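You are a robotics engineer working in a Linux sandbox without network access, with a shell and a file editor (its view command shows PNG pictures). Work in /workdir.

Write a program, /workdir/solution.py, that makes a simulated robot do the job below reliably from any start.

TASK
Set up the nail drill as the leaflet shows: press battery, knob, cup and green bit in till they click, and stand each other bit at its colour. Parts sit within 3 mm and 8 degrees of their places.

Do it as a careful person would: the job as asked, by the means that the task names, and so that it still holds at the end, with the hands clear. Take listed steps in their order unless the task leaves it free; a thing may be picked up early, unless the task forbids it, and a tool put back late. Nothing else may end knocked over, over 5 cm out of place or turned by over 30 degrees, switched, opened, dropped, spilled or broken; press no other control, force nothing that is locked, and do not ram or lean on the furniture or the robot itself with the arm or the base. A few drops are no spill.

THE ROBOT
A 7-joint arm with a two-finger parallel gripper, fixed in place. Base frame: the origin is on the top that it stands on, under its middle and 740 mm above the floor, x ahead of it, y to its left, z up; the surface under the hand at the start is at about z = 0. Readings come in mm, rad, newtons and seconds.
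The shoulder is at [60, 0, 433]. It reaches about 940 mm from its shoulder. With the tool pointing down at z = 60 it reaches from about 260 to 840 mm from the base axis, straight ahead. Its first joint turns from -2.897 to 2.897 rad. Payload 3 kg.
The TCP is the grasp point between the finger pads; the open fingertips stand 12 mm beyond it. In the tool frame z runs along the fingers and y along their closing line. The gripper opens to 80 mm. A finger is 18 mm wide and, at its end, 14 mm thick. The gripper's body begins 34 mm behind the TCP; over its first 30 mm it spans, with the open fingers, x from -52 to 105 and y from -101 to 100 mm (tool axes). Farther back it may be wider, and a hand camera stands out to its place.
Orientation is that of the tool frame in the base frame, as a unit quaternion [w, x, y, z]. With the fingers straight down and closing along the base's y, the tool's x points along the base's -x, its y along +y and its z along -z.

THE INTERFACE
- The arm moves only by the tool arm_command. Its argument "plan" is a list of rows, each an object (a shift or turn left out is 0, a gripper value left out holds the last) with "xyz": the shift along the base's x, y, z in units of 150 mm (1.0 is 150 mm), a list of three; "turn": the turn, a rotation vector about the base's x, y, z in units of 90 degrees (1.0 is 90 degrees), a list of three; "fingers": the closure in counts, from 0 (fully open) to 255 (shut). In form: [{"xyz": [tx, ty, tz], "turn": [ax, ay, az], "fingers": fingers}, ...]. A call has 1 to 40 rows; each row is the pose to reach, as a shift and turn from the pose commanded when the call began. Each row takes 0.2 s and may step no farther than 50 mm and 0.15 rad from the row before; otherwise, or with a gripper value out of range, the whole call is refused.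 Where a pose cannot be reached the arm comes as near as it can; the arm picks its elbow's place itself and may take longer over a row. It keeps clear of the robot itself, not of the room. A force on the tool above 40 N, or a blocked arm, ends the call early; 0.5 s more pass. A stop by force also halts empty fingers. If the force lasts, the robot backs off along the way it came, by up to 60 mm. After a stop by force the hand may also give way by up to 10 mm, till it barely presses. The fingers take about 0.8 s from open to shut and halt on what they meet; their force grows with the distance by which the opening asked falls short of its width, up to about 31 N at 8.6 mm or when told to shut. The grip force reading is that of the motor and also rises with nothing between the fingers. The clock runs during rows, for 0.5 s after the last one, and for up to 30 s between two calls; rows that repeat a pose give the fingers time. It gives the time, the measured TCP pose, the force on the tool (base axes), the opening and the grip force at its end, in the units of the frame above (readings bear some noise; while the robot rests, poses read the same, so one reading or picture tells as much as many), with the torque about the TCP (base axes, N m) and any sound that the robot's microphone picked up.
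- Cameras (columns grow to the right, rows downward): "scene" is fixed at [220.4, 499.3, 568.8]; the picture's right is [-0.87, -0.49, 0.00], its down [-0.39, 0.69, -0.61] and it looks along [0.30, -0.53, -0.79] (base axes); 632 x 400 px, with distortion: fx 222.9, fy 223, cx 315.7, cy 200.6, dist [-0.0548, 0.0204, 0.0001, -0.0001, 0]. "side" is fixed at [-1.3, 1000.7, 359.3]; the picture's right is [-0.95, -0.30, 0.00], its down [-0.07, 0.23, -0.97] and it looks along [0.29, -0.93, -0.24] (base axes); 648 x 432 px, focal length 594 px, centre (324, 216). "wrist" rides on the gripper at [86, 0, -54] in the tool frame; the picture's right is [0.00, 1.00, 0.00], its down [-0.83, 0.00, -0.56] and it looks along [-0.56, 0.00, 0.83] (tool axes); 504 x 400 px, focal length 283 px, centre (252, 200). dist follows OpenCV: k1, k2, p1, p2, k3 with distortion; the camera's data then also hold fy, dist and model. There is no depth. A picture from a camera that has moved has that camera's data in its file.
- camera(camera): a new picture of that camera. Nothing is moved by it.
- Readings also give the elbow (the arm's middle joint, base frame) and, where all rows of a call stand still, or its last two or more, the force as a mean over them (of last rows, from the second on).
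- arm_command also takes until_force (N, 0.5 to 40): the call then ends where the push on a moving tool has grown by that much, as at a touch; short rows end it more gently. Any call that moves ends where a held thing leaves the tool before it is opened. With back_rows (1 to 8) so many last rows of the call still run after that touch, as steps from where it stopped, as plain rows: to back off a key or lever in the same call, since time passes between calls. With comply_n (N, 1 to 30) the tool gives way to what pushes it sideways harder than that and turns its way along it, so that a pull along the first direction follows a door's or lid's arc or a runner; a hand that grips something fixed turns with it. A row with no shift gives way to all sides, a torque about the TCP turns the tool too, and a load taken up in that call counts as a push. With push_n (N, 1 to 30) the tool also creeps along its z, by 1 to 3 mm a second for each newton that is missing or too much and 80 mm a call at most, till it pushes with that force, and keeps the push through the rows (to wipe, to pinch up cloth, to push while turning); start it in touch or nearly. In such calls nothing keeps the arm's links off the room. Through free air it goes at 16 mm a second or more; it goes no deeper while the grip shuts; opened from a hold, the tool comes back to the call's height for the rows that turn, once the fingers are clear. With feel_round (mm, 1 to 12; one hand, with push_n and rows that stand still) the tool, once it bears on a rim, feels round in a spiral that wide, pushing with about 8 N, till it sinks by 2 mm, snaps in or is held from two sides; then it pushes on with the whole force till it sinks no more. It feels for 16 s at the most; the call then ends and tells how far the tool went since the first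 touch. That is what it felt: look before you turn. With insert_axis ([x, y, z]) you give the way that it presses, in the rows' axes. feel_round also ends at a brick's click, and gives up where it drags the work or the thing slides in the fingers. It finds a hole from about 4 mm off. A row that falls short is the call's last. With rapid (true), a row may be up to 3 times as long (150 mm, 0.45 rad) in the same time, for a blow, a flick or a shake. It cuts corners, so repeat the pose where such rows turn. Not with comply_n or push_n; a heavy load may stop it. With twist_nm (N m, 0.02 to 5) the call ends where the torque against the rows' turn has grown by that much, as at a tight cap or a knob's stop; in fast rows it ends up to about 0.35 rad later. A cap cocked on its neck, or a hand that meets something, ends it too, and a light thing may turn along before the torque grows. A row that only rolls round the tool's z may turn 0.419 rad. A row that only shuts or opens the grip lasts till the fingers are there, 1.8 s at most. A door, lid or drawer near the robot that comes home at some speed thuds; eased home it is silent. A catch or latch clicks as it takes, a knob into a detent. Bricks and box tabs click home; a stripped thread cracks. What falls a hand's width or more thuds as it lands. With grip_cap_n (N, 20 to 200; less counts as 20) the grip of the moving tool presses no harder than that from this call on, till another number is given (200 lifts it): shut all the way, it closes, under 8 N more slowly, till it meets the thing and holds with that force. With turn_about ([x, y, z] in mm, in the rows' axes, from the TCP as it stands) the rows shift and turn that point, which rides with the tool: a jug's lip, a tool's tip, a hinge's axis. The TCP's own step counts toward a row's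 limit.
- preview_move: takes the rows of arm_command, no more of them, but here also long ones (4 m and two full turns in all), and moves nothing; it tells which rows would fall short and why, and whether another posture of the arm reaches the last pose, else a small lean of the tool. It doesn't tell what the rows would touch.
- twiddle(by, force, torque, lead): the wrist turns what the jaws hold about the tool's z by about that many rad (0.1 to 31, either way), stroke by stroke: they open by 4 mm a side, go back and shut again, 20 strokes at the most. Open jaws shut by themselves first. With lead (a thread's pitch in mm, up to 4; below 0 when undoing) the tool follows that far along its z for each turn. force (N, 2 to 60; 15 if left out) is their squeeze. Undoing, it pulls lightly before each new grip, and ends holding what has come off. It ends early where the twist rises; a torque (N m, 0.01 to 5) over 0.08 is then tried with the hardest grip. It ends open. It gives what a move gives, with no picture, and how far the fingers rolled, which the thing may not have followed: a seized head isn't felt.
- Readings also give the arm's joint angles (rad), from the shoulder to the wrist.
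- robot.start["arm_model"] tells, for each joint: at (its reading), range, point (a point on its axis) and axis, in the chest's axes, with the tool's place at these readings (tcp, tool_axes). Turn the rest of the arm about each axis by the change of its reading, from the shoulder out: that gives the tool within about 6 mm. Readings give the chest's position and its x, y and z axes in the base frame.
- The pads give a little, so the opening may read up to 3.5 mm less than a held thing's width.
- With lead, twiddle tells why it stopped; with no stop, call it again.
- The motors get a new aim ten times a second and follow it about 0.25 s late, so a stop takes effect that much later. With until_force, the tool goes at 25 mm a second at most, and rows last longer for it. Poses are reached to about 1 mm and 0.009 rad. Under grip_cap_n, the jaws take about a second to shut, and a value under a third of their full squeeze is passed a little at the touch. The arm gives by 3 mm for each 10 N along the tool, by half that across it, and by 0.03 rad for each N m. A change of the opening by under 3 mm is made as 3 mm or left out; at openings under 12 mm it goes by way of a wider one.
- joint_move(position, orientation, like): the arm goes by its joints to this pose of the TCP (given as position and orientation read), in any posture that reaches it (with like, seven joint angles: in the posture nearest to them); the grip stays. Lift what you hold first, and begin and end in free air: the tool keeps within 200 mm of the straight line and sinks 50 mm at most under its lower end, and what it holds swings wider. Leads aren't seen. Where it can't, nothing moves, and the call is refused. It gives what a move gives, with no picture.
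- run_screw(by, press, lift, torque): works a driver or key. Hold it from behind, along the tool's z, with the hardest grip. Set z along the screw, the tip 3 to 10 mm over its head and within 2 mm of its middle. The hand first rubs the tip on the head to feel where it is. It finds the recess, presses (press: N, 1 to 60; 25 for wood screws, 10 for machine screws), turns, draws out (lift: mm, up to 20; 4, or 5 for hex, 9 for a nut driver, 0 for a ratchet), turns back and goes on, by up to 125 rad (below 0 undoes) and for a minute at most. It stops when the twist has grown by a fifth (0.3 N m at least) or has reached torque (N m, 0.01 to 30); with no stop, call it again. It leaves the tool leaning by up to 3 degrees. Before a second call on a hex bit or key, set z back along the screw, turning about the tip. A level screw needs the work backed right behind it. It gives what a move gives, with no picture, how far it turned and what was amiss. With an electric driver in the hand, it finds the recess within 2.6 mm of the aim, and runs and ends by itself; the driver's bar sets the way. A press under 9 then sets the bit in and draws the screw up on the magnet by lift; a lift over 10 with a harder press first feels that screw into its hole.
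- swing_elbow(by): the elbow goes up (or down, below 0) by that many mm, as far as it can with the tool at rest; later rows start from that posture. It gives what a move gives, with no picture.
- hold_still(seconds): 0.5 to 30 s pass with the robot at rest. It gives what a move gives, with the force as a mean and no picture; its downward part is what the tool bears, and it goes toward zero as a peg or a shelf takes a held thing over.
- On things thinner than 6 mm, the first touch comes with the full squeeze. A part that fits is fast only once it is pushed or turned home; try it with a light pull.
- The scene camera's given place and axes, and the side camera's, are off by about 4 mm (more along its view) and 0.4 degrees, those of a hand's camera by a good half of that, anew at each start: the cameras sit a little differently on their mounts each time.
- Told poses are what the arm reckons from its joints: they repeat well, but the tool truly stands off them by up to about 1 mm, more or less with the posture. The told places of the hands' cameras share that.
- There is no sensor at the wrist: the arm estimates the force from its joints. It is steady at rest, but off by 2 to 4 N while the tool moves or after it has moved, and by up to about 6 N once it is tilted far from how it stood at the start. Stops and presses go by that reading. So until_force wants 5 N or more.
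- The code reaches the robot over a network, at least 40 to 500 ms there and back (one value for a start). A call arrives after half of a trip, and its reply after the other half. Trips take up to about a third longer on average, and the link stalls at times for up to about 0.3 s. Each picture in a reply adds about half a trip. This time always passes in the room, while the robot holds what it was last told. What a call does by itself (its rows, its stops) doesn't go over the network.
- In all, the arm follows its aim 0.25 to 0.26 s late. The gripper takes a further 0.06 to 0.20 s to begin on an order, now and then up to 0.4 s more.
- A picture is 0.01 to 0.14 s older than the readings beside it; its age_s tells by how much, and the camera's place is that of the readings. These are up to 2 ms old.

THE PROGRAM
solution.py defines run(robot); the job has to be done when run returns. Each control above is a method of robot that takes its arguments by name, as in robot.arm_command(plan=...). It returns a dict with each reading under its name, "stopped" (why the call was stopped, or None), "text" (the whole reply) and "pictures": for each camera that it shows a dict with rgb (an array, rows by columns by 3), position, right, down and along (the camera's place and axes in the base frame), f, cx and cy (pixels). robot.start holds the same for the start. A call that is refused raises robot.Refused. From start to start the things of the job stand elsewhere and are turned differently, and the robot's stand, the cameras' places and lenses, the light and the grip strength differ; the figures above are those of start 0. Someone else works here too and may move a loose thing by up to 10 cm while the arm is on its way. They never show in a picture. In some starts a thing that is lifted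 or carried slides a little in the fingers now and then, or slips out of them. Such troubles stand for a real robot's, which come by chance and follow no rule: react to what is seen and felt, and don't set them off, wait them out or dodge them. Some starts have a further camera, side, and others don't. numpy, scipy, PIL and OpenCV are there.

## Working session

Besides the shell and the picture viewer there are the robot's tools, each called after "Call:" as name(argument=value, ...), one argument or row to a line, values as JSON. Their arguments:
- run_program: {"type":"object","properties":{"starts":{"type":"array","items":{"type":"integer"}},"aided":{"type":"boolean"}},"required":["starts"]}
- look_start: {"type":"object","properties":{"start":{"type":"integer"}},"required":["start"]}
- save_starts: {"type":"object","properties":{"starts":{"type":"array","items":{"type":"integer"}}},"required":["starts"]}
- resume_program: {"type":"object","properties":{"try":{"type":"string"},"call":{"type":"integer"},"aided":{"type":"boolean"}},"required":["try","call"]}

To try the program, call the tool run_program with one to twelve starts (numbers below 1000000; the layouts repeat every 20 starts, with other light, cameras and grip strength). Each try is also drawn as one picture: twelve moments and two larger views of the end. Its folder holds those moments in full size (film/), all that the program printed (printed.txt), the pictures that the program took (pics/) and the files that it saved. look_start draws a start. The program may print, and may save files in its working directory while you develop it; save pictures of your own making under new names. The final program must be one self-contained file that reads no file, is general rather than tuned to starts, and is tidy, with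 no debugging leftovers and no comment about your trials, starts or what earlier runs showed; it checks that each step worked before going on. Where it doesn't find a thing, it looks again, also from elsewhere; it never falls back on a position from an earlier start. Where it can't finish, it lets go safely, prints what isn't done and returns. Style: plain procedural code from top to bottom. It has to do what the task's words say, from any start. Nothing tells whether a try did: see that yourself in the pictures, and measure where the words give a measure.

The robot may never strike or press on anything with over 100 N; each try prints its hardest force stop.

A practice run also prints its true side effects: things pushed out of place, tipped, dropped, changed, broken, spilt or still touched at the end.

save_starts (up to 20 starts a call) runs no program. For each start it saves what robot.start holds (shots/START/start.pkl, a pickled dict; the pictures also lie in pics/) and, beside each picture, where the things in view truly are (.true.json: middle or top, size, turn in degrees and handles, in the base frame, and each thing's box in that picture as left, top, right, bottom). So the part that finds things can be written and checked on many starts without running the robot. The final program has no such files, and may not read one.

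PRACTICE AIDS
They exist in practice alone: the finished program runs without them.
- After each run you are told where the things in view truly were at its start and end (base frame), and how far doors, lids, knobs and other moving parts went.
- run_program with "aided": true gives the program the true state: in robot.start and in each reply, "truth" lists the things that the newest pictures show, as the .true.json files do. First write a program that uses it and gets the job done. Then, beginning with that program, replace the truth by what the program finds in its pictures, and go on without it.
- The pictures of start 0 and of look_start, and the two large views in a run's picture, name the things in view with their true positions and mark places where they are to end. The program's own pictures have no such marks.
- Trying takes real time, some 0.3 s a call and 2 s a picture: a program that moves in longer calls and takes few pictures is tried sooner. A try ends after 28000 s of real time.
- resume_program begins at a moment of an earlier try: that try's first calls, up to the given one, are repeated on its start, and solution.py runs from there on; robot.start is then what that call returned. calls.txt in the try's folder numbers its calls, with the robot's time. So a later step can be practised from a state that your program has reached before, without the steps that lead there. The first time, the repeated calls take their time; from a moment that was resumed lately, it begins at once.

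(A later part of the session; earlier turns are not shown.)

```bash
cd /workdir; ls; wc -l src/* dev/*; cat src/a_head.py src/b_arm.py
```

```text
dev
out
pics
runs
shots
solution.py
src
start0
   72 src/a_head.py
  177 src/b_arm.py
   90 src/c_parts.py
  119 src/d_move.py
  214 src/e_see.py
  167 src/f_find.py
   26 dev/ba0.py
   56 dev/ba1.py
   39 dev/base.py
   31 dev/col.py
    2 dev/kin.py
   52 dev/lib.py
   12 dev/mont.py
   28 dev/pk.py
   41 dev/t1.py
   14 dev/t2.py
    8 dev/t3.py
   45 dev/t4.py
   21 dev/t5.py
   54 dev/x_collect.py
   32 dev/x_common.py
   79 dev/x_mech.py
   25 dev/x_prof.py
   41 dev/x_survey.py
   17 dev/x_test.py
 1462 total
"""Set up the nail drill: battery, knob, cup, handpiece, green bit, then the other bits.

Lengths are in mm. A pose is a pair (position, rotation matrix) in the base frame.
"""
import cv2
import numpy as np
from scipy.spatial import ConvexHull
from scipy.spatial.transform import Rotation

X, Y, Z = np.eye(3)

# What the program knows at the moment: the robot, its last readings and the things found.
state = {}
things = {}
dice = np.random.default_rng(0)


class Failed(Exception):
    """A step did not work."""


# ---------------------------------------------------------------- geometry

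def unit(v):
    v = np.asarray(v, float)
    return v / (np.linalg.norm(v, axis=-1, keepdims=True) + 1e-12)


def turn(vector):
    return Rotation.from_rotvec(vector).as_matrix()


def turn_between(start, end):
    return Rotation.from_matrix(end @ start.T).as_rotvec()


def heading(angle):
    return np.stack([np.cos(angle), np.sin(angle), 0 * angle], -1)


def frame(z, x=X):
    """The rotation with this z axis whose x axis is nearest to x."""
    z = unit(z)
    if abs(unit(x) @ z) > 0.9999:
        x = np.roll(z, 1)
    x = unit(x - z * (x @ z))
    return np.stack([x, np.cross(z, x), z], 1)


def angle_between(a, b):
    return np.degrees(np.arccos(np.clip(unit(a) @ unit(b), -1, 1)))


def compose(a, b):
    return a[0] + a[1] @ b[0], a[1] @ b[1]


def inverse(pose):
    return -pose[1].T @ pose[0], pose[1].T


def apply(pose, points):
    return np.asarray(points, float) @ pose[1].T + pose[0]


def shifted(pose, shift):
    return pose[0] + shift, pose[1]


def grid(*axes):
    return np.stack(np.meshgrid(*axes, indexing='ij'), -1).reshape(-1, len(axes))


# ---------------------------------------------------------------- the arm and its room

SHOULDER = np.array([60.0, 0, 433])
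JOINT_AXES = (2, 1, 2, 1, 2, 1, 2)
JOINT_STEPS = np.array([[0, 0, 0], [0, 0, 0], [0, 0, 316], [82.5, 0, 0], [-82.5, 0, 384],
                        [0, 0, 0], [-88, 0, 207]])
JOINT_LOW = np.array([-2.86, -1.72, -2.86, 0.11, -2.86, -0.57, -3.64])
JOINT_HIGH = np.array([2.86, 1.72, 2.86, 3.03, 2.86, 3.12, 2.07])
# Balls (x, y, z, radius) that cover the links, in the frame of the joint that carries them.
LINK_BALLS = {
    2: [(0, 0, -80, 65), (82, 45, 0, 65)],
    3: [(0, -45, 0, 65), (-80, 0, 90, 65)],
    4: [(0, 0, -220, 65), (0, 50, -165, 52), (0, 80, -115, 42), (0, 85, -65, 45), (0, 65, 0, 62)],
    5: [(0, 0, 0, 56), (-45, 0, 0, 56), (-88, 0, -40, 52), (-88, 0, 5, 52), (-88, 0, 45, 50)]}
CAMERA = (np.array([86.0, 0, -54]), frame([-0.5614, 0, 0.8275], Y))
TIP = 12.0


def block(pose, size, rounded=False):
    """An obstacle: a box, or a cylinder along its z."""
    return pose[0], pose[1], np.asarray(size, float) / 2, rounded


def upright(x, y, z, yaw=0.0):
    return np.array([x, y, z], float), turn(Z * yaw)


TABLE = block(upright(0, 0, -500), (4000, 4000, 1000))
# The robot's plate and its pole, then its pedestal and its fixed links.
STAND = [block(upright(-25, 42, 85), (346, 346, 30)), block(upright(-165, 165, 600), (90, 90, 1000), True),
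         block(upright(0, 0, 35), (280, 280, 70), True), block(upright(0, 0, 160), (200, 190, 120)),
         block(upright(60, 0, 300), (160, 160, 400), True), block(upright(60, 0, 433), (250, 250, 130), True)]


def shell(low, high, step):
    """Points on the faces of a box."""
    points = grid(*[np.linspace(a, b, int(np.ceil((b - a) / step)) + 1) for a, b in zip(low, high)])
    return points[((points == low) | (points == high)).any(1)]


def hand_points(gap):
    """Points on the hand (tool frame), each with the distance that it should keep from things."""
    pad = shell((-9, 0, -5), (9, 14, TIP), 6)
    pad = pad[(abs(pad[:, 0]) < 8) | (pad[:, 2] < TIP)]
    pad = np.vstack([pad, grid([-8, 8], [0, 7, 14], [10.3])])
    shank = np.vstack([grid([-10, 0, 10], [y - 10, y], [z]) for y, z in ((18, -11), (23, -17), (27, -23), (27, -29))])
    finger = np.vstack([pad, shank]) + Y * gap / 2
    lens = apply(CAMERA, shell((-16, -16, -28), (16, 16, 4), 16))
    stalk = np.linspace((35, 0, -90), (85, 0, -62), 5)
    body = np.vstack([shell((-20, -100, -70), (20, 100, -34), 15), shell((-52, -17, -80), (-28, 17, -41), 18),
                      shell((-31, -103, -128), (31, 103, -85), 30), lens, stalk + 8 * Z,
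                      grid([-50, -25], [-90, -60], [-135, -105])])
    points = np.vstack([finger, finger * (1, -1, 1), body])
    return points, np.r_[np.full(2 * len(pad) + 2 * len(shank), 1.0), np.full(len(body), 6.0)]


def distance_to(obstacle, points):
    centre, rotation, half, rounded = obstacle
    local = abs((points - centre) @ rotation)
    if rounded:
        local, half = np.stack([np.hypot(local[..., 0], local[..., 1]), local[..., 2]], -1), half[1:]
    local = local - half
    return np.sqrt((np.maximum(local, 0) ** 2).sum(-1)) + np.minimum(local.max(-1), 0)


def clearance(points, margins, obstacles):
    """For each set of points (sets by points by 3), the least spare distance to the obstacles, 40 at most."""
    spare = np.full(len(points), 40.0)
    middle = (points.max(1) + points.min(1)) / 2
    reach = np.linalg.norm(points.max(1) - middle, axis=1) + margins.max() + 40
    for obstacle in obstacles:
        near = np.flatnonzero((spare > -3) & (distance_to(obstacle, middle) < reach))
        if len(near):
            spare[near] = np.minimum(spare[near], (distance_to(obstacle, points[near]) - margins).min(1))
    return spare


def spin(axis, angles):
    """Rotations about the y (1) or z (2) axis."""
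    i, j = (axis + 1) % 3, (axis + 2) % 3
    rotation = np.zeros(np.shape(angles) + (3, 3))
    rotation[..., axis, axis] = 1
    rotation[..., i, i] = rotation[..., j, j] = np.cos(angles)
    rotation[..., j, i] = np.sin(angles)
    rotation[..., i, j] = -np.sin(angles)
    return rotation


def link_frames(joints):
    """The frames of the seven joints for many postures; the last one is the tool's."""
    position, rotation, frames = np.tile(SHOULDER, (len(joints), 1)), np.eye(3), []
    for k in range(7):
        position = position + rotation @ JOINT_STEPS[k]
        rotation = rotation @ spin(JOINT_AXES[k], joints[:, k])
        frames.append((position, rotation))
    return frames


def carried(frames, points):
    return frames[0][:, None] + np.asarray(points, float) @ frames[1].transpose(0, 2, 1)


def stacked(poses):
    return np.array([p for p, _ in poses]), np.array([r for _, r in poses])


def hand_clearance(poses, gap, obstacles):
    points, margins = hand_points(gap)
    fingers = margins < 2
    return np.minimum(clearance(carried(poses, points[fingers]), margins[fingers], obstacles),
                      clearance(carried(poses, points[~fingers]), margins[~fingers], obstacles))


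def arm_clearance(joints, obstacles):
    frames = link_frames(joints)
    obstacles = [each for each in obstacles if not any(each is own for own in STAND[2:])]
    spare = np.full(len(joints), 40.0)
    for link, balls in LINK_BALLS.items():
        balls = np.array(balls, float)
        spare = np.minimum(spare, clearance(carried(frames[link], balls[:, :3]), balls[:, 3] + 8, obstacles))
    return spare


def postures(pose, rolls=np.arange(-3.6, 2.05, 0.04)):
    """All postures that reach a pose, for these angles of the last joint."""
    hand = pose[1] @ spin(2, -rolls)
    span = pose[0] - hand @ JOINT_STEPS[6] - SHOULDER
    upper, lower = np.hypot(82.5, 316), np.hypot(82.5, 384)
    with np.errstate(invalid='ignore'):
        elbow = np.arccos(((span ** 2).sum(1) - upper ** 2 - lower ** 2) / (2 * upper * lower))
        elbow += np.arctan2(82.5, 316) + np.arctan2(82.5, 384)
        forearm = spin(1, -elbow) @ np.array([82.5, 0, 316]) + JOINT_STEPS[4]
        seen = np.einsum('nij,ni->nj', hand, span)
        spread = np.arccos(forearm[:, 2] / np.hypot(seen[:, 0], seen[:, 2]))
    found = []
    for side in (1, -1):
        wrist = (np.arctan2(-seen[:, 0], seen[:, 2]) + side * spread + 1) % (2 * np.pi) - 1
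        local = np.einsum('nij,nj->ni', spin(1, wrist), seen) * np.sign(forearm[:, :1])
        twist = np.arctan2(-local[:, 1], local[:, 0])
        top = hand @ spin(1, -wrist) @ spin(2, -twist) @ spin(1, -elbow)
        for lean in (1, -1):
            found.append(np.stack([np.arctan2(lean * top[:, 1, 2], lean * top[:, 0, 2]),
                                   lean * np.arccos(np.clip(top[:, 2, 2], -1, 1)),
                                   np.arctan2(lean * top[:, 2, 1], -lean * top[:, 2, 0]),
                                   elbow, twist, wrist, rolls], 1))
    found = np.vstack(found)
    return found[((found > JOINT_LOW) & (found < JOINT_HIGH)).all(1)]


def limit_room(joints):
    return np.minimum(joints - JOINT_LOW, JOINT_HIGH - joints).min(-1)


def strain(joints):
    """How awkward postures are: near the joints' limits, or with the arm twisted."""
    room = np.minimum(joints - JOINT_LOW, JOINT_HIGH - joints)
    return ((np.maximum(0.3 - room, 0) / 0.15) ** 2).sum(-1) + 0.5 * joints[..., 2] ** 2 + 0.15 * joints[..., 4] ** 2


def follow(joints, pose):
    """The posture that the arm comes to on a straight way to a pose, or None where it cannot."""
    joints = np.array(joints, float)
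    for _ in range(40):
        frames = link_frames(joints[None])
        position, rotation = frames[6][0][0], frames[6][1][0]
        error = np.r_[(pose[0] - position) / 300, turn_between(rotation, pose[1])]
        if np.linalg.norm(error) < 1e-3:
            return joints
        axes = np.array([r[0][:, k] for (_, r), k in zip(frames, JOINT_AXES)])
        arms = position - np.array([p[0] for p, _ in frames])
        room = np.clip(np.minimum(joints - JOINT_LOW, JOINT_HIGH - joints) / 0.2, 0.02, 1)
        jacobian = np.hstack([np.cross(axes, arms) / 300, axes]).T * room
        step = room * (jacobian.T @ np.linalg.solve(jacobian @ jacobian.T + 1e-5 * np.eye(6), error))
        joints = np.clip(joints + step * min(1, 0.15 / abs(step).max()), JOINT_LOW + 0.01, JOINT_HIGH - 0.01)
    return None
```

```bash
cd /workdir; cat src/c_parts.py src/d_move.py
```

```text
# ---------------------------------------------------------------- the things and their shapes

def piece(colour, points):
    """A convex piece of a thing: its colour, its corners, the planes that bound it and a ball that holds it."""
    hull = ConvexHull(points)
    middle = (hull.min_bound + hull.max_bound) / 2
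    return dict(colour=colour, corners=hull.points[hull.vertices], planes=np.unique(hull.equations.round(4), axis=0),
                middle=middle, radius=np.linalg.norm(hull.points - middle, axis=1).max())


def lathe(colour, *outline, at=(0, 0)):
    """A round piece from its outline of (z, radius) pairs."""
    circle = heading(np.linspace(0, 2 * np.pi, 32, endpoint=False))
    return piece(colour, np.vstack([circle * radius + (*at, z) for z, radius in outline]))


def slab(colour, length, width, low, high, corner, at=(0, 0)):
    """A box with rounded upright edges."""
    arcs = heading(np.linspace(0, 2 * np.pi, 24, endpoint=False) + np.pi / 24)
    rim = arcs * corner + np.sign(arcs) * (length / 2 - corner, width / 2 - corner, 0)
    return piece(colour, np.vstack([rim + (*at, low), rim + (*at, high)]))


def bit(colour, *head):
    return [lathe(colour, *head), lathe('metal', (0, 1.1), (0.6, 1.55), (26, 1.55))]


RINGS = {'yellow': (-48, -36), 'blue': (-16, -36), 'red': (16, -36), 'black': (48, -36)}
LEAFLET_UP = np.array([0.5, 0, 0.866])
BOARD = [slab('wood', 170, 240, -20, 0, 5)]

# The first piece of a part is the one it is known by. A part's origin is at the end that goes in, its z runs
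# to the other end. The origin of the dock and of a board is in its top, the leaflet's in its lower edge.
SHAPES = {
    'dock': [slab('white', 170, 110, -38, -0.2, 12.5), lathe('pink', (0, 15.5), (0.1, 15.5), at=(56, 22))]
    + [lathe(colour, (0, 8.85), (0.1, 8.85), at=at) for colour, at in RINGS.items()],
    'leaflet': [piece('white', grid([0, 3], [-210, 210], [0, 305]) @ np.array([X, Y, LEAFLET_UP]))],
    'first board': BOARD,
    'second board': BOARD,
    'battery': [slab('black', 34.6, 20.6, 0.3, 57.4, 1)],
    'knob': [lathe('grey', (16, 14.7), (18, 13)), lathe('metal', (0, 14.7), (16, 14.7))],
    'cup': [lathe('pink', (12.3, 14.8), (43.8, 14.8)), lathe('pink', (0, 4.2), (1, 5), (12.3, 5))],
    'handpiece': [lathe('orange', (0, 9), (1, 10), (61.4, 10)), lathe('black', (61.4, 10), (68, 8.5)),
                  lathe('black', (68, 8.5), (93.3, 7.5)), lathe('metal', (93.3, 7.5), (109.7, 5.8))],
    'green': bit('green', (26, 4.9), (38, 4.9), (44, 3.7), (49, 1.2)),
    'black': bit('black', (26, 2.7), (30, 5.6), (35, 6.4), (41, 5.1), (44, 2)),
    'red': bit('red', (26, 3.45), (43.5, 5.2), (47, 2.9)),
    'blue': bit('blue', (26, 6), (30, 6), (48, 2.5)),
    'yellow': bit('yellow', (26, 4.95), (45.6, 4.95))}

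# In the leaflet's order. grip: the height on the part to hold it at; seat: where its origin belongs on the dock
# (on the handpiece, for the green bit); depth: how far it goes in.
PARTS = {
    'battery': dict(grip=48, seat=(-56, 22, -26), depth=26, clicks=True),
    'knob': dict(grip=11, seat=(0, 20, 0), depth=11, clicks=True),
    'cup': dict(grip=33, seat=(56, 22, -12), depth=12, clicks=True),
    'handpiece': dict(grip=80, seat=(56, 22, 4), depth=28, clicks=False),
    'green': dict(grip=36, seat=(0, 0, 94), depth=16, clicks=True),
    'black': dict(grip=35.5, seat=(*RINGS['black'], -18), depth=18, clicks=False),
    'red': dict(grip=41, seat=(*RINGS['red'], -18), depth=18, clicks=False),
    'blue': dict(grip=33, seat=(*RINGS['blue'], -18), depth=18, clicks=False),
    'yellow': dict(grip=37, seat=(*RINGS['yellow'], -18), depth=18, clicks=False)}


def corners_of(name):
    return np.vstack([each['corners'] for each in SHAPES[name]])


def size_of(name):
    return np.ptp(corners_of(name), axis=0)


def blocks_of(name, pose):
    """The obstacles that a thing makes."""
    if name == 'leaflet':
        return [block(compose(pose, (LEAFLET_UP * 152 + (87, 0, -50), frame(LEAFLET_UP))), (204, 424, 310))]
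    corners = corners_of(name)
    middle = apply(pose, (corners.min(0) + corners.max(0)) / 2)
    blocks = [block((middle, pose[1]), size_of(name), name in PARTS and name != 'battery')]
    if name == 'dock':
        blocks.append(block(compose(pose, upright(0, 20, 5.5)), (6, 6, 11), True))
    return blocks


def obstacles(*but):
    """All that the hand has to keep clear of."""
    blocks = [each for name, pose in things.items() if name not in but for each in blocks_of(name, pose)]
    return [TABLE] + STAND + state['walls'] + blocks


# ---------------------------------------------------------------- moving

def tool():
    w, x, y, z = state['reading']['orientation']
    return np.array(state['reading']['position'], float), Rotation.from_quat([x, y, z, w]).as_matrix()


def joints():
    return np.array(state['reading']['joint angles'], float)


def gap():
    return state['reading']['finger_gap']


def tool_at(posture):
    position, rotation = link_frames(posture[None])[6]
    return position[0], rotation[0]


def note(reply, aim):
    """Keeps a move's readings and the pose that the arm is now told to hold; true if the move ran to its end."""
    state['reading'] = reply
    state['heard'] += str(reply.get('heard') or '')
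    state['aim'] = tool() if reply['stopped'] else aim
    return not reply['stopped']


def glide(pose, step=10.0, **options):
    """Moves the tool straight to a pose, by this many mm a row."""
    position, rotation = state['aim']
    shift, twist = pose[0] - position, turn_between(rotation, pose[1])
    count = min(int(max(np.linalg.norm(shift) / step, np.linalg.norm(twist) / 0.1)) + 1, 40)
    rows = [{'xyz': (shift * share / 150).tolist(), 'turn': (twist * share / (np.pi / 2)).tolist()}
            for share in np.linspace(0, 1, count + 1)[1:]]
    return note(state['robot'].arm_command(plan=rows, **options), pose)


def set_fingers(opening):
    closure = int(np.clip(255 * (1 - opening / 80), 0, 255))
    note(state['robot'].arm_command(plan=[{'fingers': closure}] * 3), state['aim'])


def spare_room(postures_, blocks):
    """For each posture, how far the arm, the hand and what it holds stay from the obstacles."""
    poses = link_frames(postures_)[6]
    spare = np.minimum(hand_clearance(poses, gap(), blocks), arm_clearance(postures_, blocks))
    if state['held']:
        half = size_of(state['held']) * (0.5, 0.5, 1)
        points = apply(state['hold'], shell(-half * (1, 1, 0), half, 12))
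        spare = np.minimum(spare, clearance(carried(poses, points), np.zeros(len(points)), blocks))
    return spare


def easy_postures(pose):
    """The postures for a pose that keep well off the joints' limits."""
    found = postures(pose)
    return found[limit_room(found) > 0.1]


def raised(posture, rise):
    """A posture like this one with the hand higher up, and farther out where it must be."""
    pose = tool_at(posture)
    outward = unit((pose[0] - SHOULDER) * (1, 1, 0))
    found = np.vstack([easy_postures(shifted(pose, rise * (Z + share * outward))) for share in (0, 0.4, 0.8)])
    if not len(found):
        return posture
    return found[np.argmin(((found - posture) ** 2).sum(1) + 0.05 * strain(found))]


def ways(start, goal):
    """Lists of postures that lead from one to another, the plainest first."""
    yield [goal]
    for rise in (30, 60, 100, 160, 240):
        first, last = raised(start, rise), raised(goal, rise)
        yield from ([last, goal], [first, goal], [first, last, goal])
    for _ in range(150):
        first, last = raised(start, dice.uniform(0, 250)), raised(goal, dice.uniform(0, 250))
        middle = first + (last - first) * dice.uniform(0.2, 0.8)
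        middle += (np.array([middle[0] + middle[2], -0.3, 0, 2.5, 0, 1, middle[6]]) - middle) * dice.uniform()
        yield [first, np.clip(middle + dice.normal(0, 0.2, 7), JOINT_LOW + 0.2, JOINT_HIGH - 0.2), last, goal]


def between(start, end, step):
    return np.linspace(start, end, int(abs(end - start).max() / step) + 2)[1:]


def travel(goal):
    """Takes the arm to a posture by a clear way; false if it finds none."""
    blocks = obstacles()
    for _ in range(3):
        start = joints()
        ends = spare_room(np.array([start, goal]), blocks)
        for way in ways(start, goal):
            path = np.vstack([between(a, b, 0.04) for a, b in zip([start] + way, way)])
            tips = link_frames(path)[6][0]
            needed = np.minimum(ends[0] + 0.1 * np.linalg.norm(tips - tool()[0], axis=1),
                                ends[1] + 0.1 * np.linalg.norm(tips - tips[-1], axis=1))
            needed = np.minimum(needed - 2, 20)
            if all((spare_room(path[k::4], blocks) > needed[k::4]).all() for k in range(min(4, len(path)))):
                break
        else:
            return False
        if all(swing(posture) for a, b in zip([start] + way, way) for posture in between(a, b, 1.5)):
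            return True
    return False


def swing(posture):
    """Moves straight by the joints."""
    pose = tool_at(posture)
    x, y, z, w = Rotation.from_matrix(pose[1]).as_quat()
    try:
        reply = state['robot'].joint_move(position=pose[0].tolist(), orientation=[w, x, y, z], like=posture.tolist())
    except state['robot'].Refused:
        return False
    return note(reply, pose)
```

```bash
cd /workdir; cat src/e_see.py src/f_find.py
```

```text
# ---------------------------------------------------------------- seeing

# Hue, its leeway, and the saturations at which the colour begins to count and counts in full.
HUES = {'red': (358, 10, 0.38, 0.55), 'pink': (346, 24, 0.15, 0.26), 'orange': (22, 10, 0.38, 0.5),
        'yellow': (51, 12, 0.42, 0.6), 'green': (135, 30, 0.3, 0.5), 'blue': (232, 22, 0.25, 0.45),
        'wood': (40, 13, 0.12, 0.2)}


def ramp(value, none, full):
    return np.clip((value - none) / (full - none), 0, 1)


def snapshot():
    """A picture of the hand's camera, with what is needed to measure in it."""
    picture = state['robot'].camera(camera='wrist')['pictures']['wrist']
    image = np.asarray(picture['rgb'], np.float32) / 255
    axes = Rotation.from_matrix(np.array([picture['right'], picture['down'], picture['along']]).T).as_matrix()
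    return dict(image=image, level=np.median(image[..., 1]), told=(np.array(picture['position'], float), axes),
                focal=picture['f'], centre=np.array([picture['cx'], picture['cy']]) - 0.5, gap=gap())


def eye_of(view):
    return compose(view['told'], state['mount'])


def project(view, points):
    local = apply(inverse(eye_of(view)), points)
    return view['focal'] * local[..., :2] / np.maximum(local[..., 2:], 1) + view['centre']


def rays(view, pixels):
    local = (np.asarray(pixels, float) - view['centre']) / view['focal']
    return unit(np.concatenate([local, np.ones_like(local[..., :1])], -1)) @ eye_of(view)[1].T


def in_picture(view, pixels, border=3):
    return ((pixels > border) & (pixels < np.array(view['image'].shape[1::-1]) - 1 - border)).all(-1)


def sample(image, pixels):
    return cv2.remap(image, pixels.astype(np.float32), None, cv2.INTER_LINEAR, borderMode=cv2.BORDER_REPLICATE)


def likeness(colour, rgb, level):
    """How much, from 0 to 1, the pixels of an image look like a colour."""
    rgb = rgb * state['balance'] + np.float32(0.004)
    hue, saturation, value = cv2.split(cv2.cvtColor(rgb, cv2.COLOR_RGB2HSV))
    if colour in HUES:
        middle, leeway, none, full = HUES[colour]
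        like = ramp(abs((hue - middle + 180) % 360 - 180), 1.3 * leeway, 0.7 * leeway) * ramp(saturation, none, full)
        if colour in ('wood', 'pink'):
            like *= np.maximum(ramp(saturation, 0.58, 0.46), ramp(abs(hue - 330), 20, 14))
        return like * ramp(value, 0.04, 0.08)
    if colour == 'black':
        return ramp(value / level, 0.7, 0.45) * ramp(saturation, 0.55, 0.4)
    green = np.log(rgb[..., 1] ** 2 / (rgb[..., 0] * rgb[..., 2]))
    if colour == 'mat':
        return ramp(green, 0.09, 0.15) * ramp(abs(hue - 150), 85, 65) * ramp(saturation, 0.4, 0.3)
    return ramp(green, 0.18, 0.11) * ramp(saturation, 0.22, 0.14) * ramp(value / level, 0.3, 0.5)


def picture_likeness(view, colour):
    return likeness(colour, cv2.GaussianBlur(view['image'], (0, 0), 0.8), view['level'])


FINGER = [piece('black', grid([-9, 9], [0, 14], [-5, TIP])),
          piece('metal', np.vstack([grid([-9, 9], [9, 14], [-2, TIP]), grid([-11, 11], [17, 28], [-24])])),
          piece('metal', np.vstack([grid([-11, 11], [17, 28], [-24]), grid([-12, 12], [0, 30], [-34])]))]
PLATE = piece('black', grid([-173, 173], [-173, 173], [-15, 15]))


def solids(view, *but):
    """What may stand in a view's way: (pose, piece, margin)."""
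    hand = compose(eye_of(view), inverse(CAMERA))
    found = [(compose(hand, (Y * side * view['gap'] / 2, np.diag([side, side, 1.0]))), each, 0.7)
             for side in (1, -1) for each in FINGER]
    found.append((STAND[0][:2], PLATE, 3))
    return found + [(pose, each, 1 if name in PARTS else -1.2)
                    for name, pose in things.items() if name not in but for each in SHAPES[name]]


def hidden(view, points, solids_):
    """Which points the camera cannot see because of these solids."""
    eye, blocked = eye_of(view)[0], np.zeros(len(points), bool)
    directions = unit(points - eye)
    for pose, each, margin in solids_:
        middle = apply(pose, each['middle']) - eye
        aside = (middle @ middle) - np.maximum(directions @ middle, 0) ** 2
        near = np.flatnonzero(~blocked & (aside < (each['radius'] + 3) ** 2))
        if len(near):
            normals = each['planes'][:, :3] @ pose[1].T
            outside = normals @ (eye - pose[0]) + each['planes'][:, 3] - margin
            closing = (eye - points[near]) @ normals.T + 1e-9
            share = outside / closing
            enters = np.where(closing > 0, share, 0).max(1)
            blocked[near] = (enters < np.where(closing < 0, share, 1).min(1)) & (enters < 0.999)
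    return blocked


def outline(name, pose, view, others):
    """The visible outline of a thing: for each piece its colour, points, their pixels and outward normals."""
    found = []
    for each in SHAPES[name]:
        corners = apply(pose, each['corners'])
        if (apply(inverse(eye_of(view)), corners)[:, 2] < 10).any():
            continue
        pixels = project(view, corners)
        hull = cv2.convexHull(pixels.astype(np.float32), returnPoints=False)[:, 0]
        hull = np.r_[hull, hull[0]]
        sides = np.diff(pixels[hull], axis=0)
        along = np.r_[0, np.cumsum(np.linalg.norm(sides, axis=1))]
        marks = np.arange(0.5, along[-1], max(2, along[-1] / 160))
        points = np.stack([np.interp(marks, along, corners[hull, k]) for k in range(3)], 1)
        normals = unit(sides[np.searchsorted(along, marks) - 1, ::-1] * (1, -1))
        pixels = project(view, points)
        around = others + [(pose, other, -0.05) for other in SHAPES[name] if other is not each]
        alike = [solid for solid in around if solid[1]['colour'] == each['colour']]
        keep = in_picture(view, pixels) & (points[:, 2] > -3) & ~hidden(view, points, around)
        keep &= ~hidden(view, eye_of(view)[0] + 3000 * rays(view, pixels + 2 * normals), alike)
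        if keep.any():
            found.append((each['colour'], points[keep], pixels[keep], normals[keep]))
    return found


def nearest_edges(view, colour, pixels, normals, reach):
    """How far along each normal a colour ends in the picture, and how clearly (0 to 1)."""
    steps = np.arange(-reach - 4.5, reach + 2.6, 0.5)
    line = pixels[:, None] + normals[:, None] * steps[:, None]
    rgb = sum(sample(view['image'], line + side * (normals[:, None, ::-1] * (1, -1))) for side in (-1, 0, 1)) / 3
    change = np.linalg.norm(rgb[:, 4:] - rgb[:, :-4], axis=2)
    before, here, after = change[:, 6:-4], change[:, 7:-3], change[:, 8:-2]
    clearness = ramp(here / (rgb[:, 9:-5].mean(2) + 0.1), 0.05, 0.3) * (here >= np.maximum(before, after))
    if colour == 'metal':
        clearness *= 0.6
    else:
        like = likeness(colour, rgb, view['level'])
        clearness *= np.maximum(like[:, 5:-9], 0.8 * like[:, :-14]) * (1 - 0.8 * like[:, 13:-1])
    preference = clearness * here ** 0.3 * np.exp(-0.5 * (steps[9:-5] / reach) ** 2)
    best = np.arange(len(pixels)), preference.argmax(1)
    nudge = (after[best] - before[best]) / (4 * here[best] - 2 * before[best] - 2 * after[best] + 1e-6)
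    return steps[9:-5][best[1]] + 0.5 * np.clip(nudge, -0.5, 0.5), clearness[best]


def measure(name, pose, view, others, reach):
    """Compares a thing's outline with a picture.

    Gives rows of: the point (3), the pixels gained per mm that it moves (3), the pixels that are missing,
    how clear the edge is and the weight that the row deserves among its likes.
    """
    rows = [np.zeros((0, 9))]
    for colour, points, pixels, normals in outline(name, pose, view, others):
        missing, clearness = nearest_edges(view, colour, pixels, normals, reach)
        slant = -(normals * (pixels - view['centre'])).sum(1)
        depth = apply(inverse(eye_of(view)), points)[:, 2:]
        gain = np.c_[normals * view['focal'], slant] @ eye_of(view)[1].T / depth
        rows.append(np.c_[points, gain, missing, clearness, (normals @ normals.T > 0.9).sum(1) ** -0.6])
    return np.vstack(rows)


def firmness(rows, missing, reach):
    """The weights of measured rows in a fit, with little say for those that disagree."""
    return rows[:, 7] * rows[:, 8] / (1 + (missing / (0.25 * reach)) ** 2) / (0.2 * reach) ** 2


def support(rows):
    """For each measured row, how well the picture bears the outline out."""
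    return rows[:, 7] * np.exp(-0.5 * (rows[:, 6] / 1.2) ** 2)


def fit(name, pose, views, leeway, reaches=(6, 4, 2.5, 2, 2), axes=np.eye(3), pivot=None):
    """Lays a thing's shape over its outline in some views.

    leeway: how far it may shift (mm) and turn (degrees) along and about the axes. Gives the pose and its rows.
    """
    pivot = SHAPES[name][0]['middle'] if pivot is None else pivot
    stiffness = np.diag(np.r_[leeway[:3], np.radians(leeway[3:]), 0.3] ** -2.0)
    others = [solids(view, name) for view in views]
    start, change = pose, np.zeros(7)
    for reach in reaches:
        rows = np.vstack([measure(name, pose, view, around, reach) for view, around in zip(views, others)])
        levers = np.cross(rows[:, :3] - apply(pose, pivot), rows[:, 3:6])
        slopes = np.c_[rows[:, 3:6] @ axes, levers @ axes, np.ones(len(rows))]
        wanted = rows[:, 6] + slopes[:, :6] @ change[:6]
        for ease in (3, 1.5, 1):
            weighted = slopes.T * firmness(rows, (wanted - slopes @ change) / ease, reach)
            change = np.linalg.solve(weighted @ slopes + stiffness, weighted @ wanted)
        rotation = turn(axes @ change[3:6]) @ start[1]
        pose = apply(start, pivot) + axes @ change[:3] - rotation @ pivot, rotation
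    rows[:, 6] = wanted - slopes @ change
    return pose, rows


def calibrate(views):
    """Finds how the camera truly sits on the hand, and the dock's pose with it, from views of the dock."""
    stiffness = np.diag(np.array([2, 2, 4, 0.004, 0.004, 0.004, 20, 20, 0.5, 0.2]) ** -2.0)
    start, change = things['dock'], np.zeros(10)
    for reach in (9, 7, 5, 3, 2, 2):
        rows, slopes = [], []
        for view in views:
            own = measure('dock', things['dock'], view, solids(view, 'dock'), reach)
            own = own[own[:, 2] > things['dock'][0][2] - 1]
            (eye, axes), points, gain = eye_of(view), own[:, :3], own[:, 3:6]
            rows.append(own)
            slopes.append(np.c_[-gain @ axes, np.cross(eye - points, gain) @ axes,
                                gain, np.cross(points - things['dock'][0], gain)[:, 2]])
        rows, slopes = np.vstack(rows), np.vstack(slopes)
        wanted = rows[:, 6] + slopes @ change
        for ease in (3, 1.5, 1):
            weighted = slopes.T * firmness(rows, (wanted - slopes @ change) / ease, reach) / 4
            change = np.linalg.solve(weighted @ slopes + stiffness, weighted @ wanted)
        state['mount'] = change[:3], turn(change[3:6])
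        things['dock'] = start[0] + change[6:9], turn(Z * change[9]) @ start[1]


# ---------------------------------------------------------------- finding things in pictures

CELL = 4.0
PLAN_X, PLAN_Y = np.arange(-500, 1000, CELL), np.arange(-900, 1000, CELL)


def around(length, width):
    points = grid(np.linspace(-1, 1, 5), np.linspace(-1, 1, 7))
    return points[abs(points).max(1) == 1] * (length / 2, width / 2)


# What tells the large things from above: the height of their origin, then (colour, height, places, weight).
BOARD_MARKS = 20, [('wood', 20, around(152, 222), 1), ('wood', 20, around(80, 110), 0.5), ('mat', 0, around(200, 270), 1)]
MARKS = {
    'leaflet': (0, [('mat', 0, grid([-14], np.linspace(-200, 200, 11)), 1), ('mat', 0, grid([0], [-228, 228]), 1.5)]
                + [('white', z, grid([z * 0.577], np.linspace(-200, 200, 9)), 1) for z in (12, 80, 160)]),
    'dock': (40, [('white', 40, around(150, 96), 0.4), ('pink', 40, [(45, 22), (67, 22)], 2), ('mat', 0, around(220, 160), 0.1)]
             + [(colour, 40, [(x - 5, y), (x + 5, y)], 2) for colour, (x, y) in RINGS.items()]),
    'first board': BOARD_MARKS,
    'second board': BOARD_MARKS}


def balance_colours(views):
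    """Sets the white balance by the pale green mat."""
    logs = np.log(np.vstack([cv2.blur(view['image'], (5, 5))[::4, ::4].reshape(-1, 3) for view in views]) + 0.004)
    tints = (logs - logs[:, 1:2])[(abs(logs[:, 0] - logs[:, 2]) < 0.25) & (logs[:, 1] > -1.5)]
    green = -tints.sum(1)
    mat = np.median(tints[green > np.percentile(green, 70)], 0)
    for _ in range(8):
        mat = tints[np.linalg.norm(tints - mat, axis=1) < 0.04].mean(0)
    state['balance'] = (np.exp(-mat) * (0.87, 1, 0.93)).astype(np.float32)


def uncovered(view, solids_):
    """A mask of the pixels that show none of these solids."""
    mask = np.ones(view['image'].shape[:2], np.float32)
    for pose, each, _ in solids_:
        corners = apply(pose, each['corners'])
        if (apply(inverse(eye_of(view)), corners)[:, 2] > 10).any():
            cv2.fillConvexPoly(mask, cv2.convexHull(np.clip(project(view, corners), -2e4, 2e4).astype(np.int32)), 0)
    return cv2.erode(mask, np.ones((5, 5)))


def from_above(views, colour, height):
    """A map of a level: from 1 where the views show this colour to -1 where they show another; 0 where unseen."""
    points = grid(PLAN_X, PLAN_Y, [height]).reshape(len(PLAN_X), -1, 3)
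    total, count = 0, 0.01
    for view in views:
        pixels = np.clip(project(view, points), -9, 9999)
        seen = in_picture(view, pixels) * sample(uncovered(view, solids(view, *things)), pixels)
        total, count = total + seen * (2 * sample(picture_likeness(view, colour), pixels) - 1), count + seen
    return (total / count).astype(np.float32)


def mat_edges(views):
    """The edges of as much of the mat as the views show: their outward directions and distances."""
    mat = cv2.erode((from_above(views, 'mat', 0) > 0.6).astype(np.uint8), np.ones((7, 7)))
    _, labels, stats, _ = cv2.connectedComponentsWithStats(mat)
    cells = np.argwhere((mat > 0) & (stats[labels, cv2.CC_STAT_AREA] > 300))
    if len(cells) < 3:
        raise Failed('the mat was not found')
    corners = cv2.convexHull((cells * CELL + (PLAN_X[0], PLAN_Y[0])).astype(np.float32))
    edges = ConvexHull(cv2.approxPolyDP(corners, 12, True)[:, 0]).equations
    return edges[:, :2], -edges[:, 2]


def inside_mat(points):
    """How far points lie within the mat's edges."""
    outward, distances = state['mat']
    return (distances - points[..., :2] @ outward.T).min(-1)


def walls_round_mat():
    """Walls along the mat's edges, but for those beside the robot."""
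    return [block((np.r_[outward * (distance + 505), 0], frame(Z, np.r_[outward, 0])), (1000, 4000, 4000))
            for outward, distance in zip(*state['mat']) if distance - outward @ SHOULDER[:2] > 300]


def merit(rows):
    """How strongly pictures speak for a pose: borne out outline counts for it, the rest against it."""
    return (support(rows) - 0.22).sum()


def is_there(rows):
    return len(rows) > 12 and support(rows).mean() > 0.3


def search_large(name, views):
    """The pose of the leaflet, the dock or a board, or None."""
    height, marks = MARKS[name]
    maps = [cv2.GaussianBlur(from_above(views, colour, z), (0, 0), 0.7) for colour, z, _, _ in marks]
    taken = (inside_mat(grid(PLAN_X, PLAN_Y)) < 45).astype(np.float32).reshape(maps[0].shape)
    for other in set(MARKS) & set(things) - {name, 'leaflet'}:
        if MARKS[other] is MARKS[name]:
            taken += np.hypot(PLAN_X[:, None] - things[other][0][0], PLAN_Y - things[other][0][1]) < 160
    best = -np.inf, None
    for yaw in np.arange(0, 2 * np.pi, 0.06):
        score = -1000 * taken
        for level, (_, _, places, weight) in zip(maps, marks):
            for shift in np.rint(np.asarray(places) @ turn(Z * yaw)[:2, :2].T / CELL).astype(int):
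                score += weight * np.roll(level, -shift, (0, 1))
        if score.max() > best[0]:
            i, j = np.unravel_index(score.argmax(), score.shape)
            best = score.max(), upright(PLAN_X[i], PLAN_Y[j], height, yaw)
    pose, rows = fit(name, best[1], views, (10, 10, 0.3, 0.01, 0.01, 4), (10, 8, 6, 4, 2, 2))
    return pose if is_there(rows) else None


def spots(name, views, count):
    """Places where the views agree on a patch of the part's colour and size."""
    main = SHAPES[name][0]
    responses, points = [], []
    for view in views:
        others = solids(view, name)
        alike = [solid for solid in others if solid[1]['colour'] == main['colour'] and solid[1] is not PLATE]
        alike += [(things['leaflet'], SHAPES['leaflet'][0], 0)] * ('leaflet' in things) + others[:2 * len(FINGER)]
        like = picture_likeness(view, main['colour']) * uncovered(view, alike)
        size = view['focal'] * np.sort(np.ptp(main['corners'], axis=0))[1] / eye_of(view)[0][2]
        response = cv2.GaussianBlur(like, (0, 0), 0.3 * size) - cv2.GaussianBlur(like, (0, 0), size)
        responses.append(response)
        peaks = np.argwhere((response == cv2.dilate(response, np.ones((int(size) | 1,) * 2))) & (response > 0.08))
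        for peak in peaks[np.argsort(-response[tuple(peaks.T)])[:25]]:
            eye, ray = eye_of(view)[0], rays(view, peak[::-1])
            if ray[2] < -0.3:
                points.append(eye + np.outer((np.arange(4, 90, 3.0) - eye[2]) / ray[2], ray))
    if not points:
        return []
    points = np.vstack(points)
    points = points[inside_mat(points) > -30]
    total, seen_by = np.zeros(len(points)), np.zeros(len(points))
    for view, response in zip(views, responses if len(points) else []):
        pixels = np.clip(project(view, points), -9, 9999)
        seen = in_picture(view, pixels) & ~hidden(view, points, solids(view, name))
        total, seen_by = total + seen * sample(response, pixels[None])[0], seen_by + seen
    scores = total / (seen_by + 0.7) - 0.0005 * abs(points[:, 2] - 35)
    found = []
    while len(found) < count and len(points) and scores.max() > 0.04:
        found.append(points[scores.argmax()])
        scores[np.linalg.norm((points - found[-1]) * (1, 1, 0.4), axis=1) < main['radius'] * 1.2] = 0
    return found


def attitudes(name):
    """The ways that a part may stand or lie."""
    headings = heading(np.arange(12) * np.pi / 6)
    if name == 'battery':
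        return [frame(z, x) for level in headings[:6] for z, x in ((Z, level), (level, Z), (level, np.cross(Z, level)))]
    leaning = [frame(level + Z * rise) for rise in (-0.5, 1) for level in headings[::2]]
    return [np.eye(3), frame(-Z)] + [frame(level) for level in headings] + leaning


def search_part(name, views, count=4):
    """The poses of a part that the views speak for, the likeliest first."""
    middle, found = SHAPES[name][0]['middle'], []
    for spot in spots(name, views, count):
        near = [view for view in views if in_picture(view, project(view, spot))]
        coarse = np.clip(2200 / np.mean([np.linalg.norm(eye_of(view)[0] - spot) for view in near]), 5, 12)
        tried = [fit(name, (spot - rotation @ middle, rotation), near, (6, 6, 6, 15, 15, 15), (coarse, coarse / 2))
                 for rotation in attitudes(name)]
        tried.sort(key=lambda each: -merit(each[1]))
        tried = [fit(name, pose, near, (5, 5, 5, 15, 15, 15), (5, 3, 2, 2)) for pose, _ in tried[:6]]
        pose, rows = max(tried, key=lambda each: merit(each[1]))
        if is_there(rows):
            found.append((merit(rows), pose))
    return [pose for _, pose in sorted(found, key=lambda each: -each[0])]
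```

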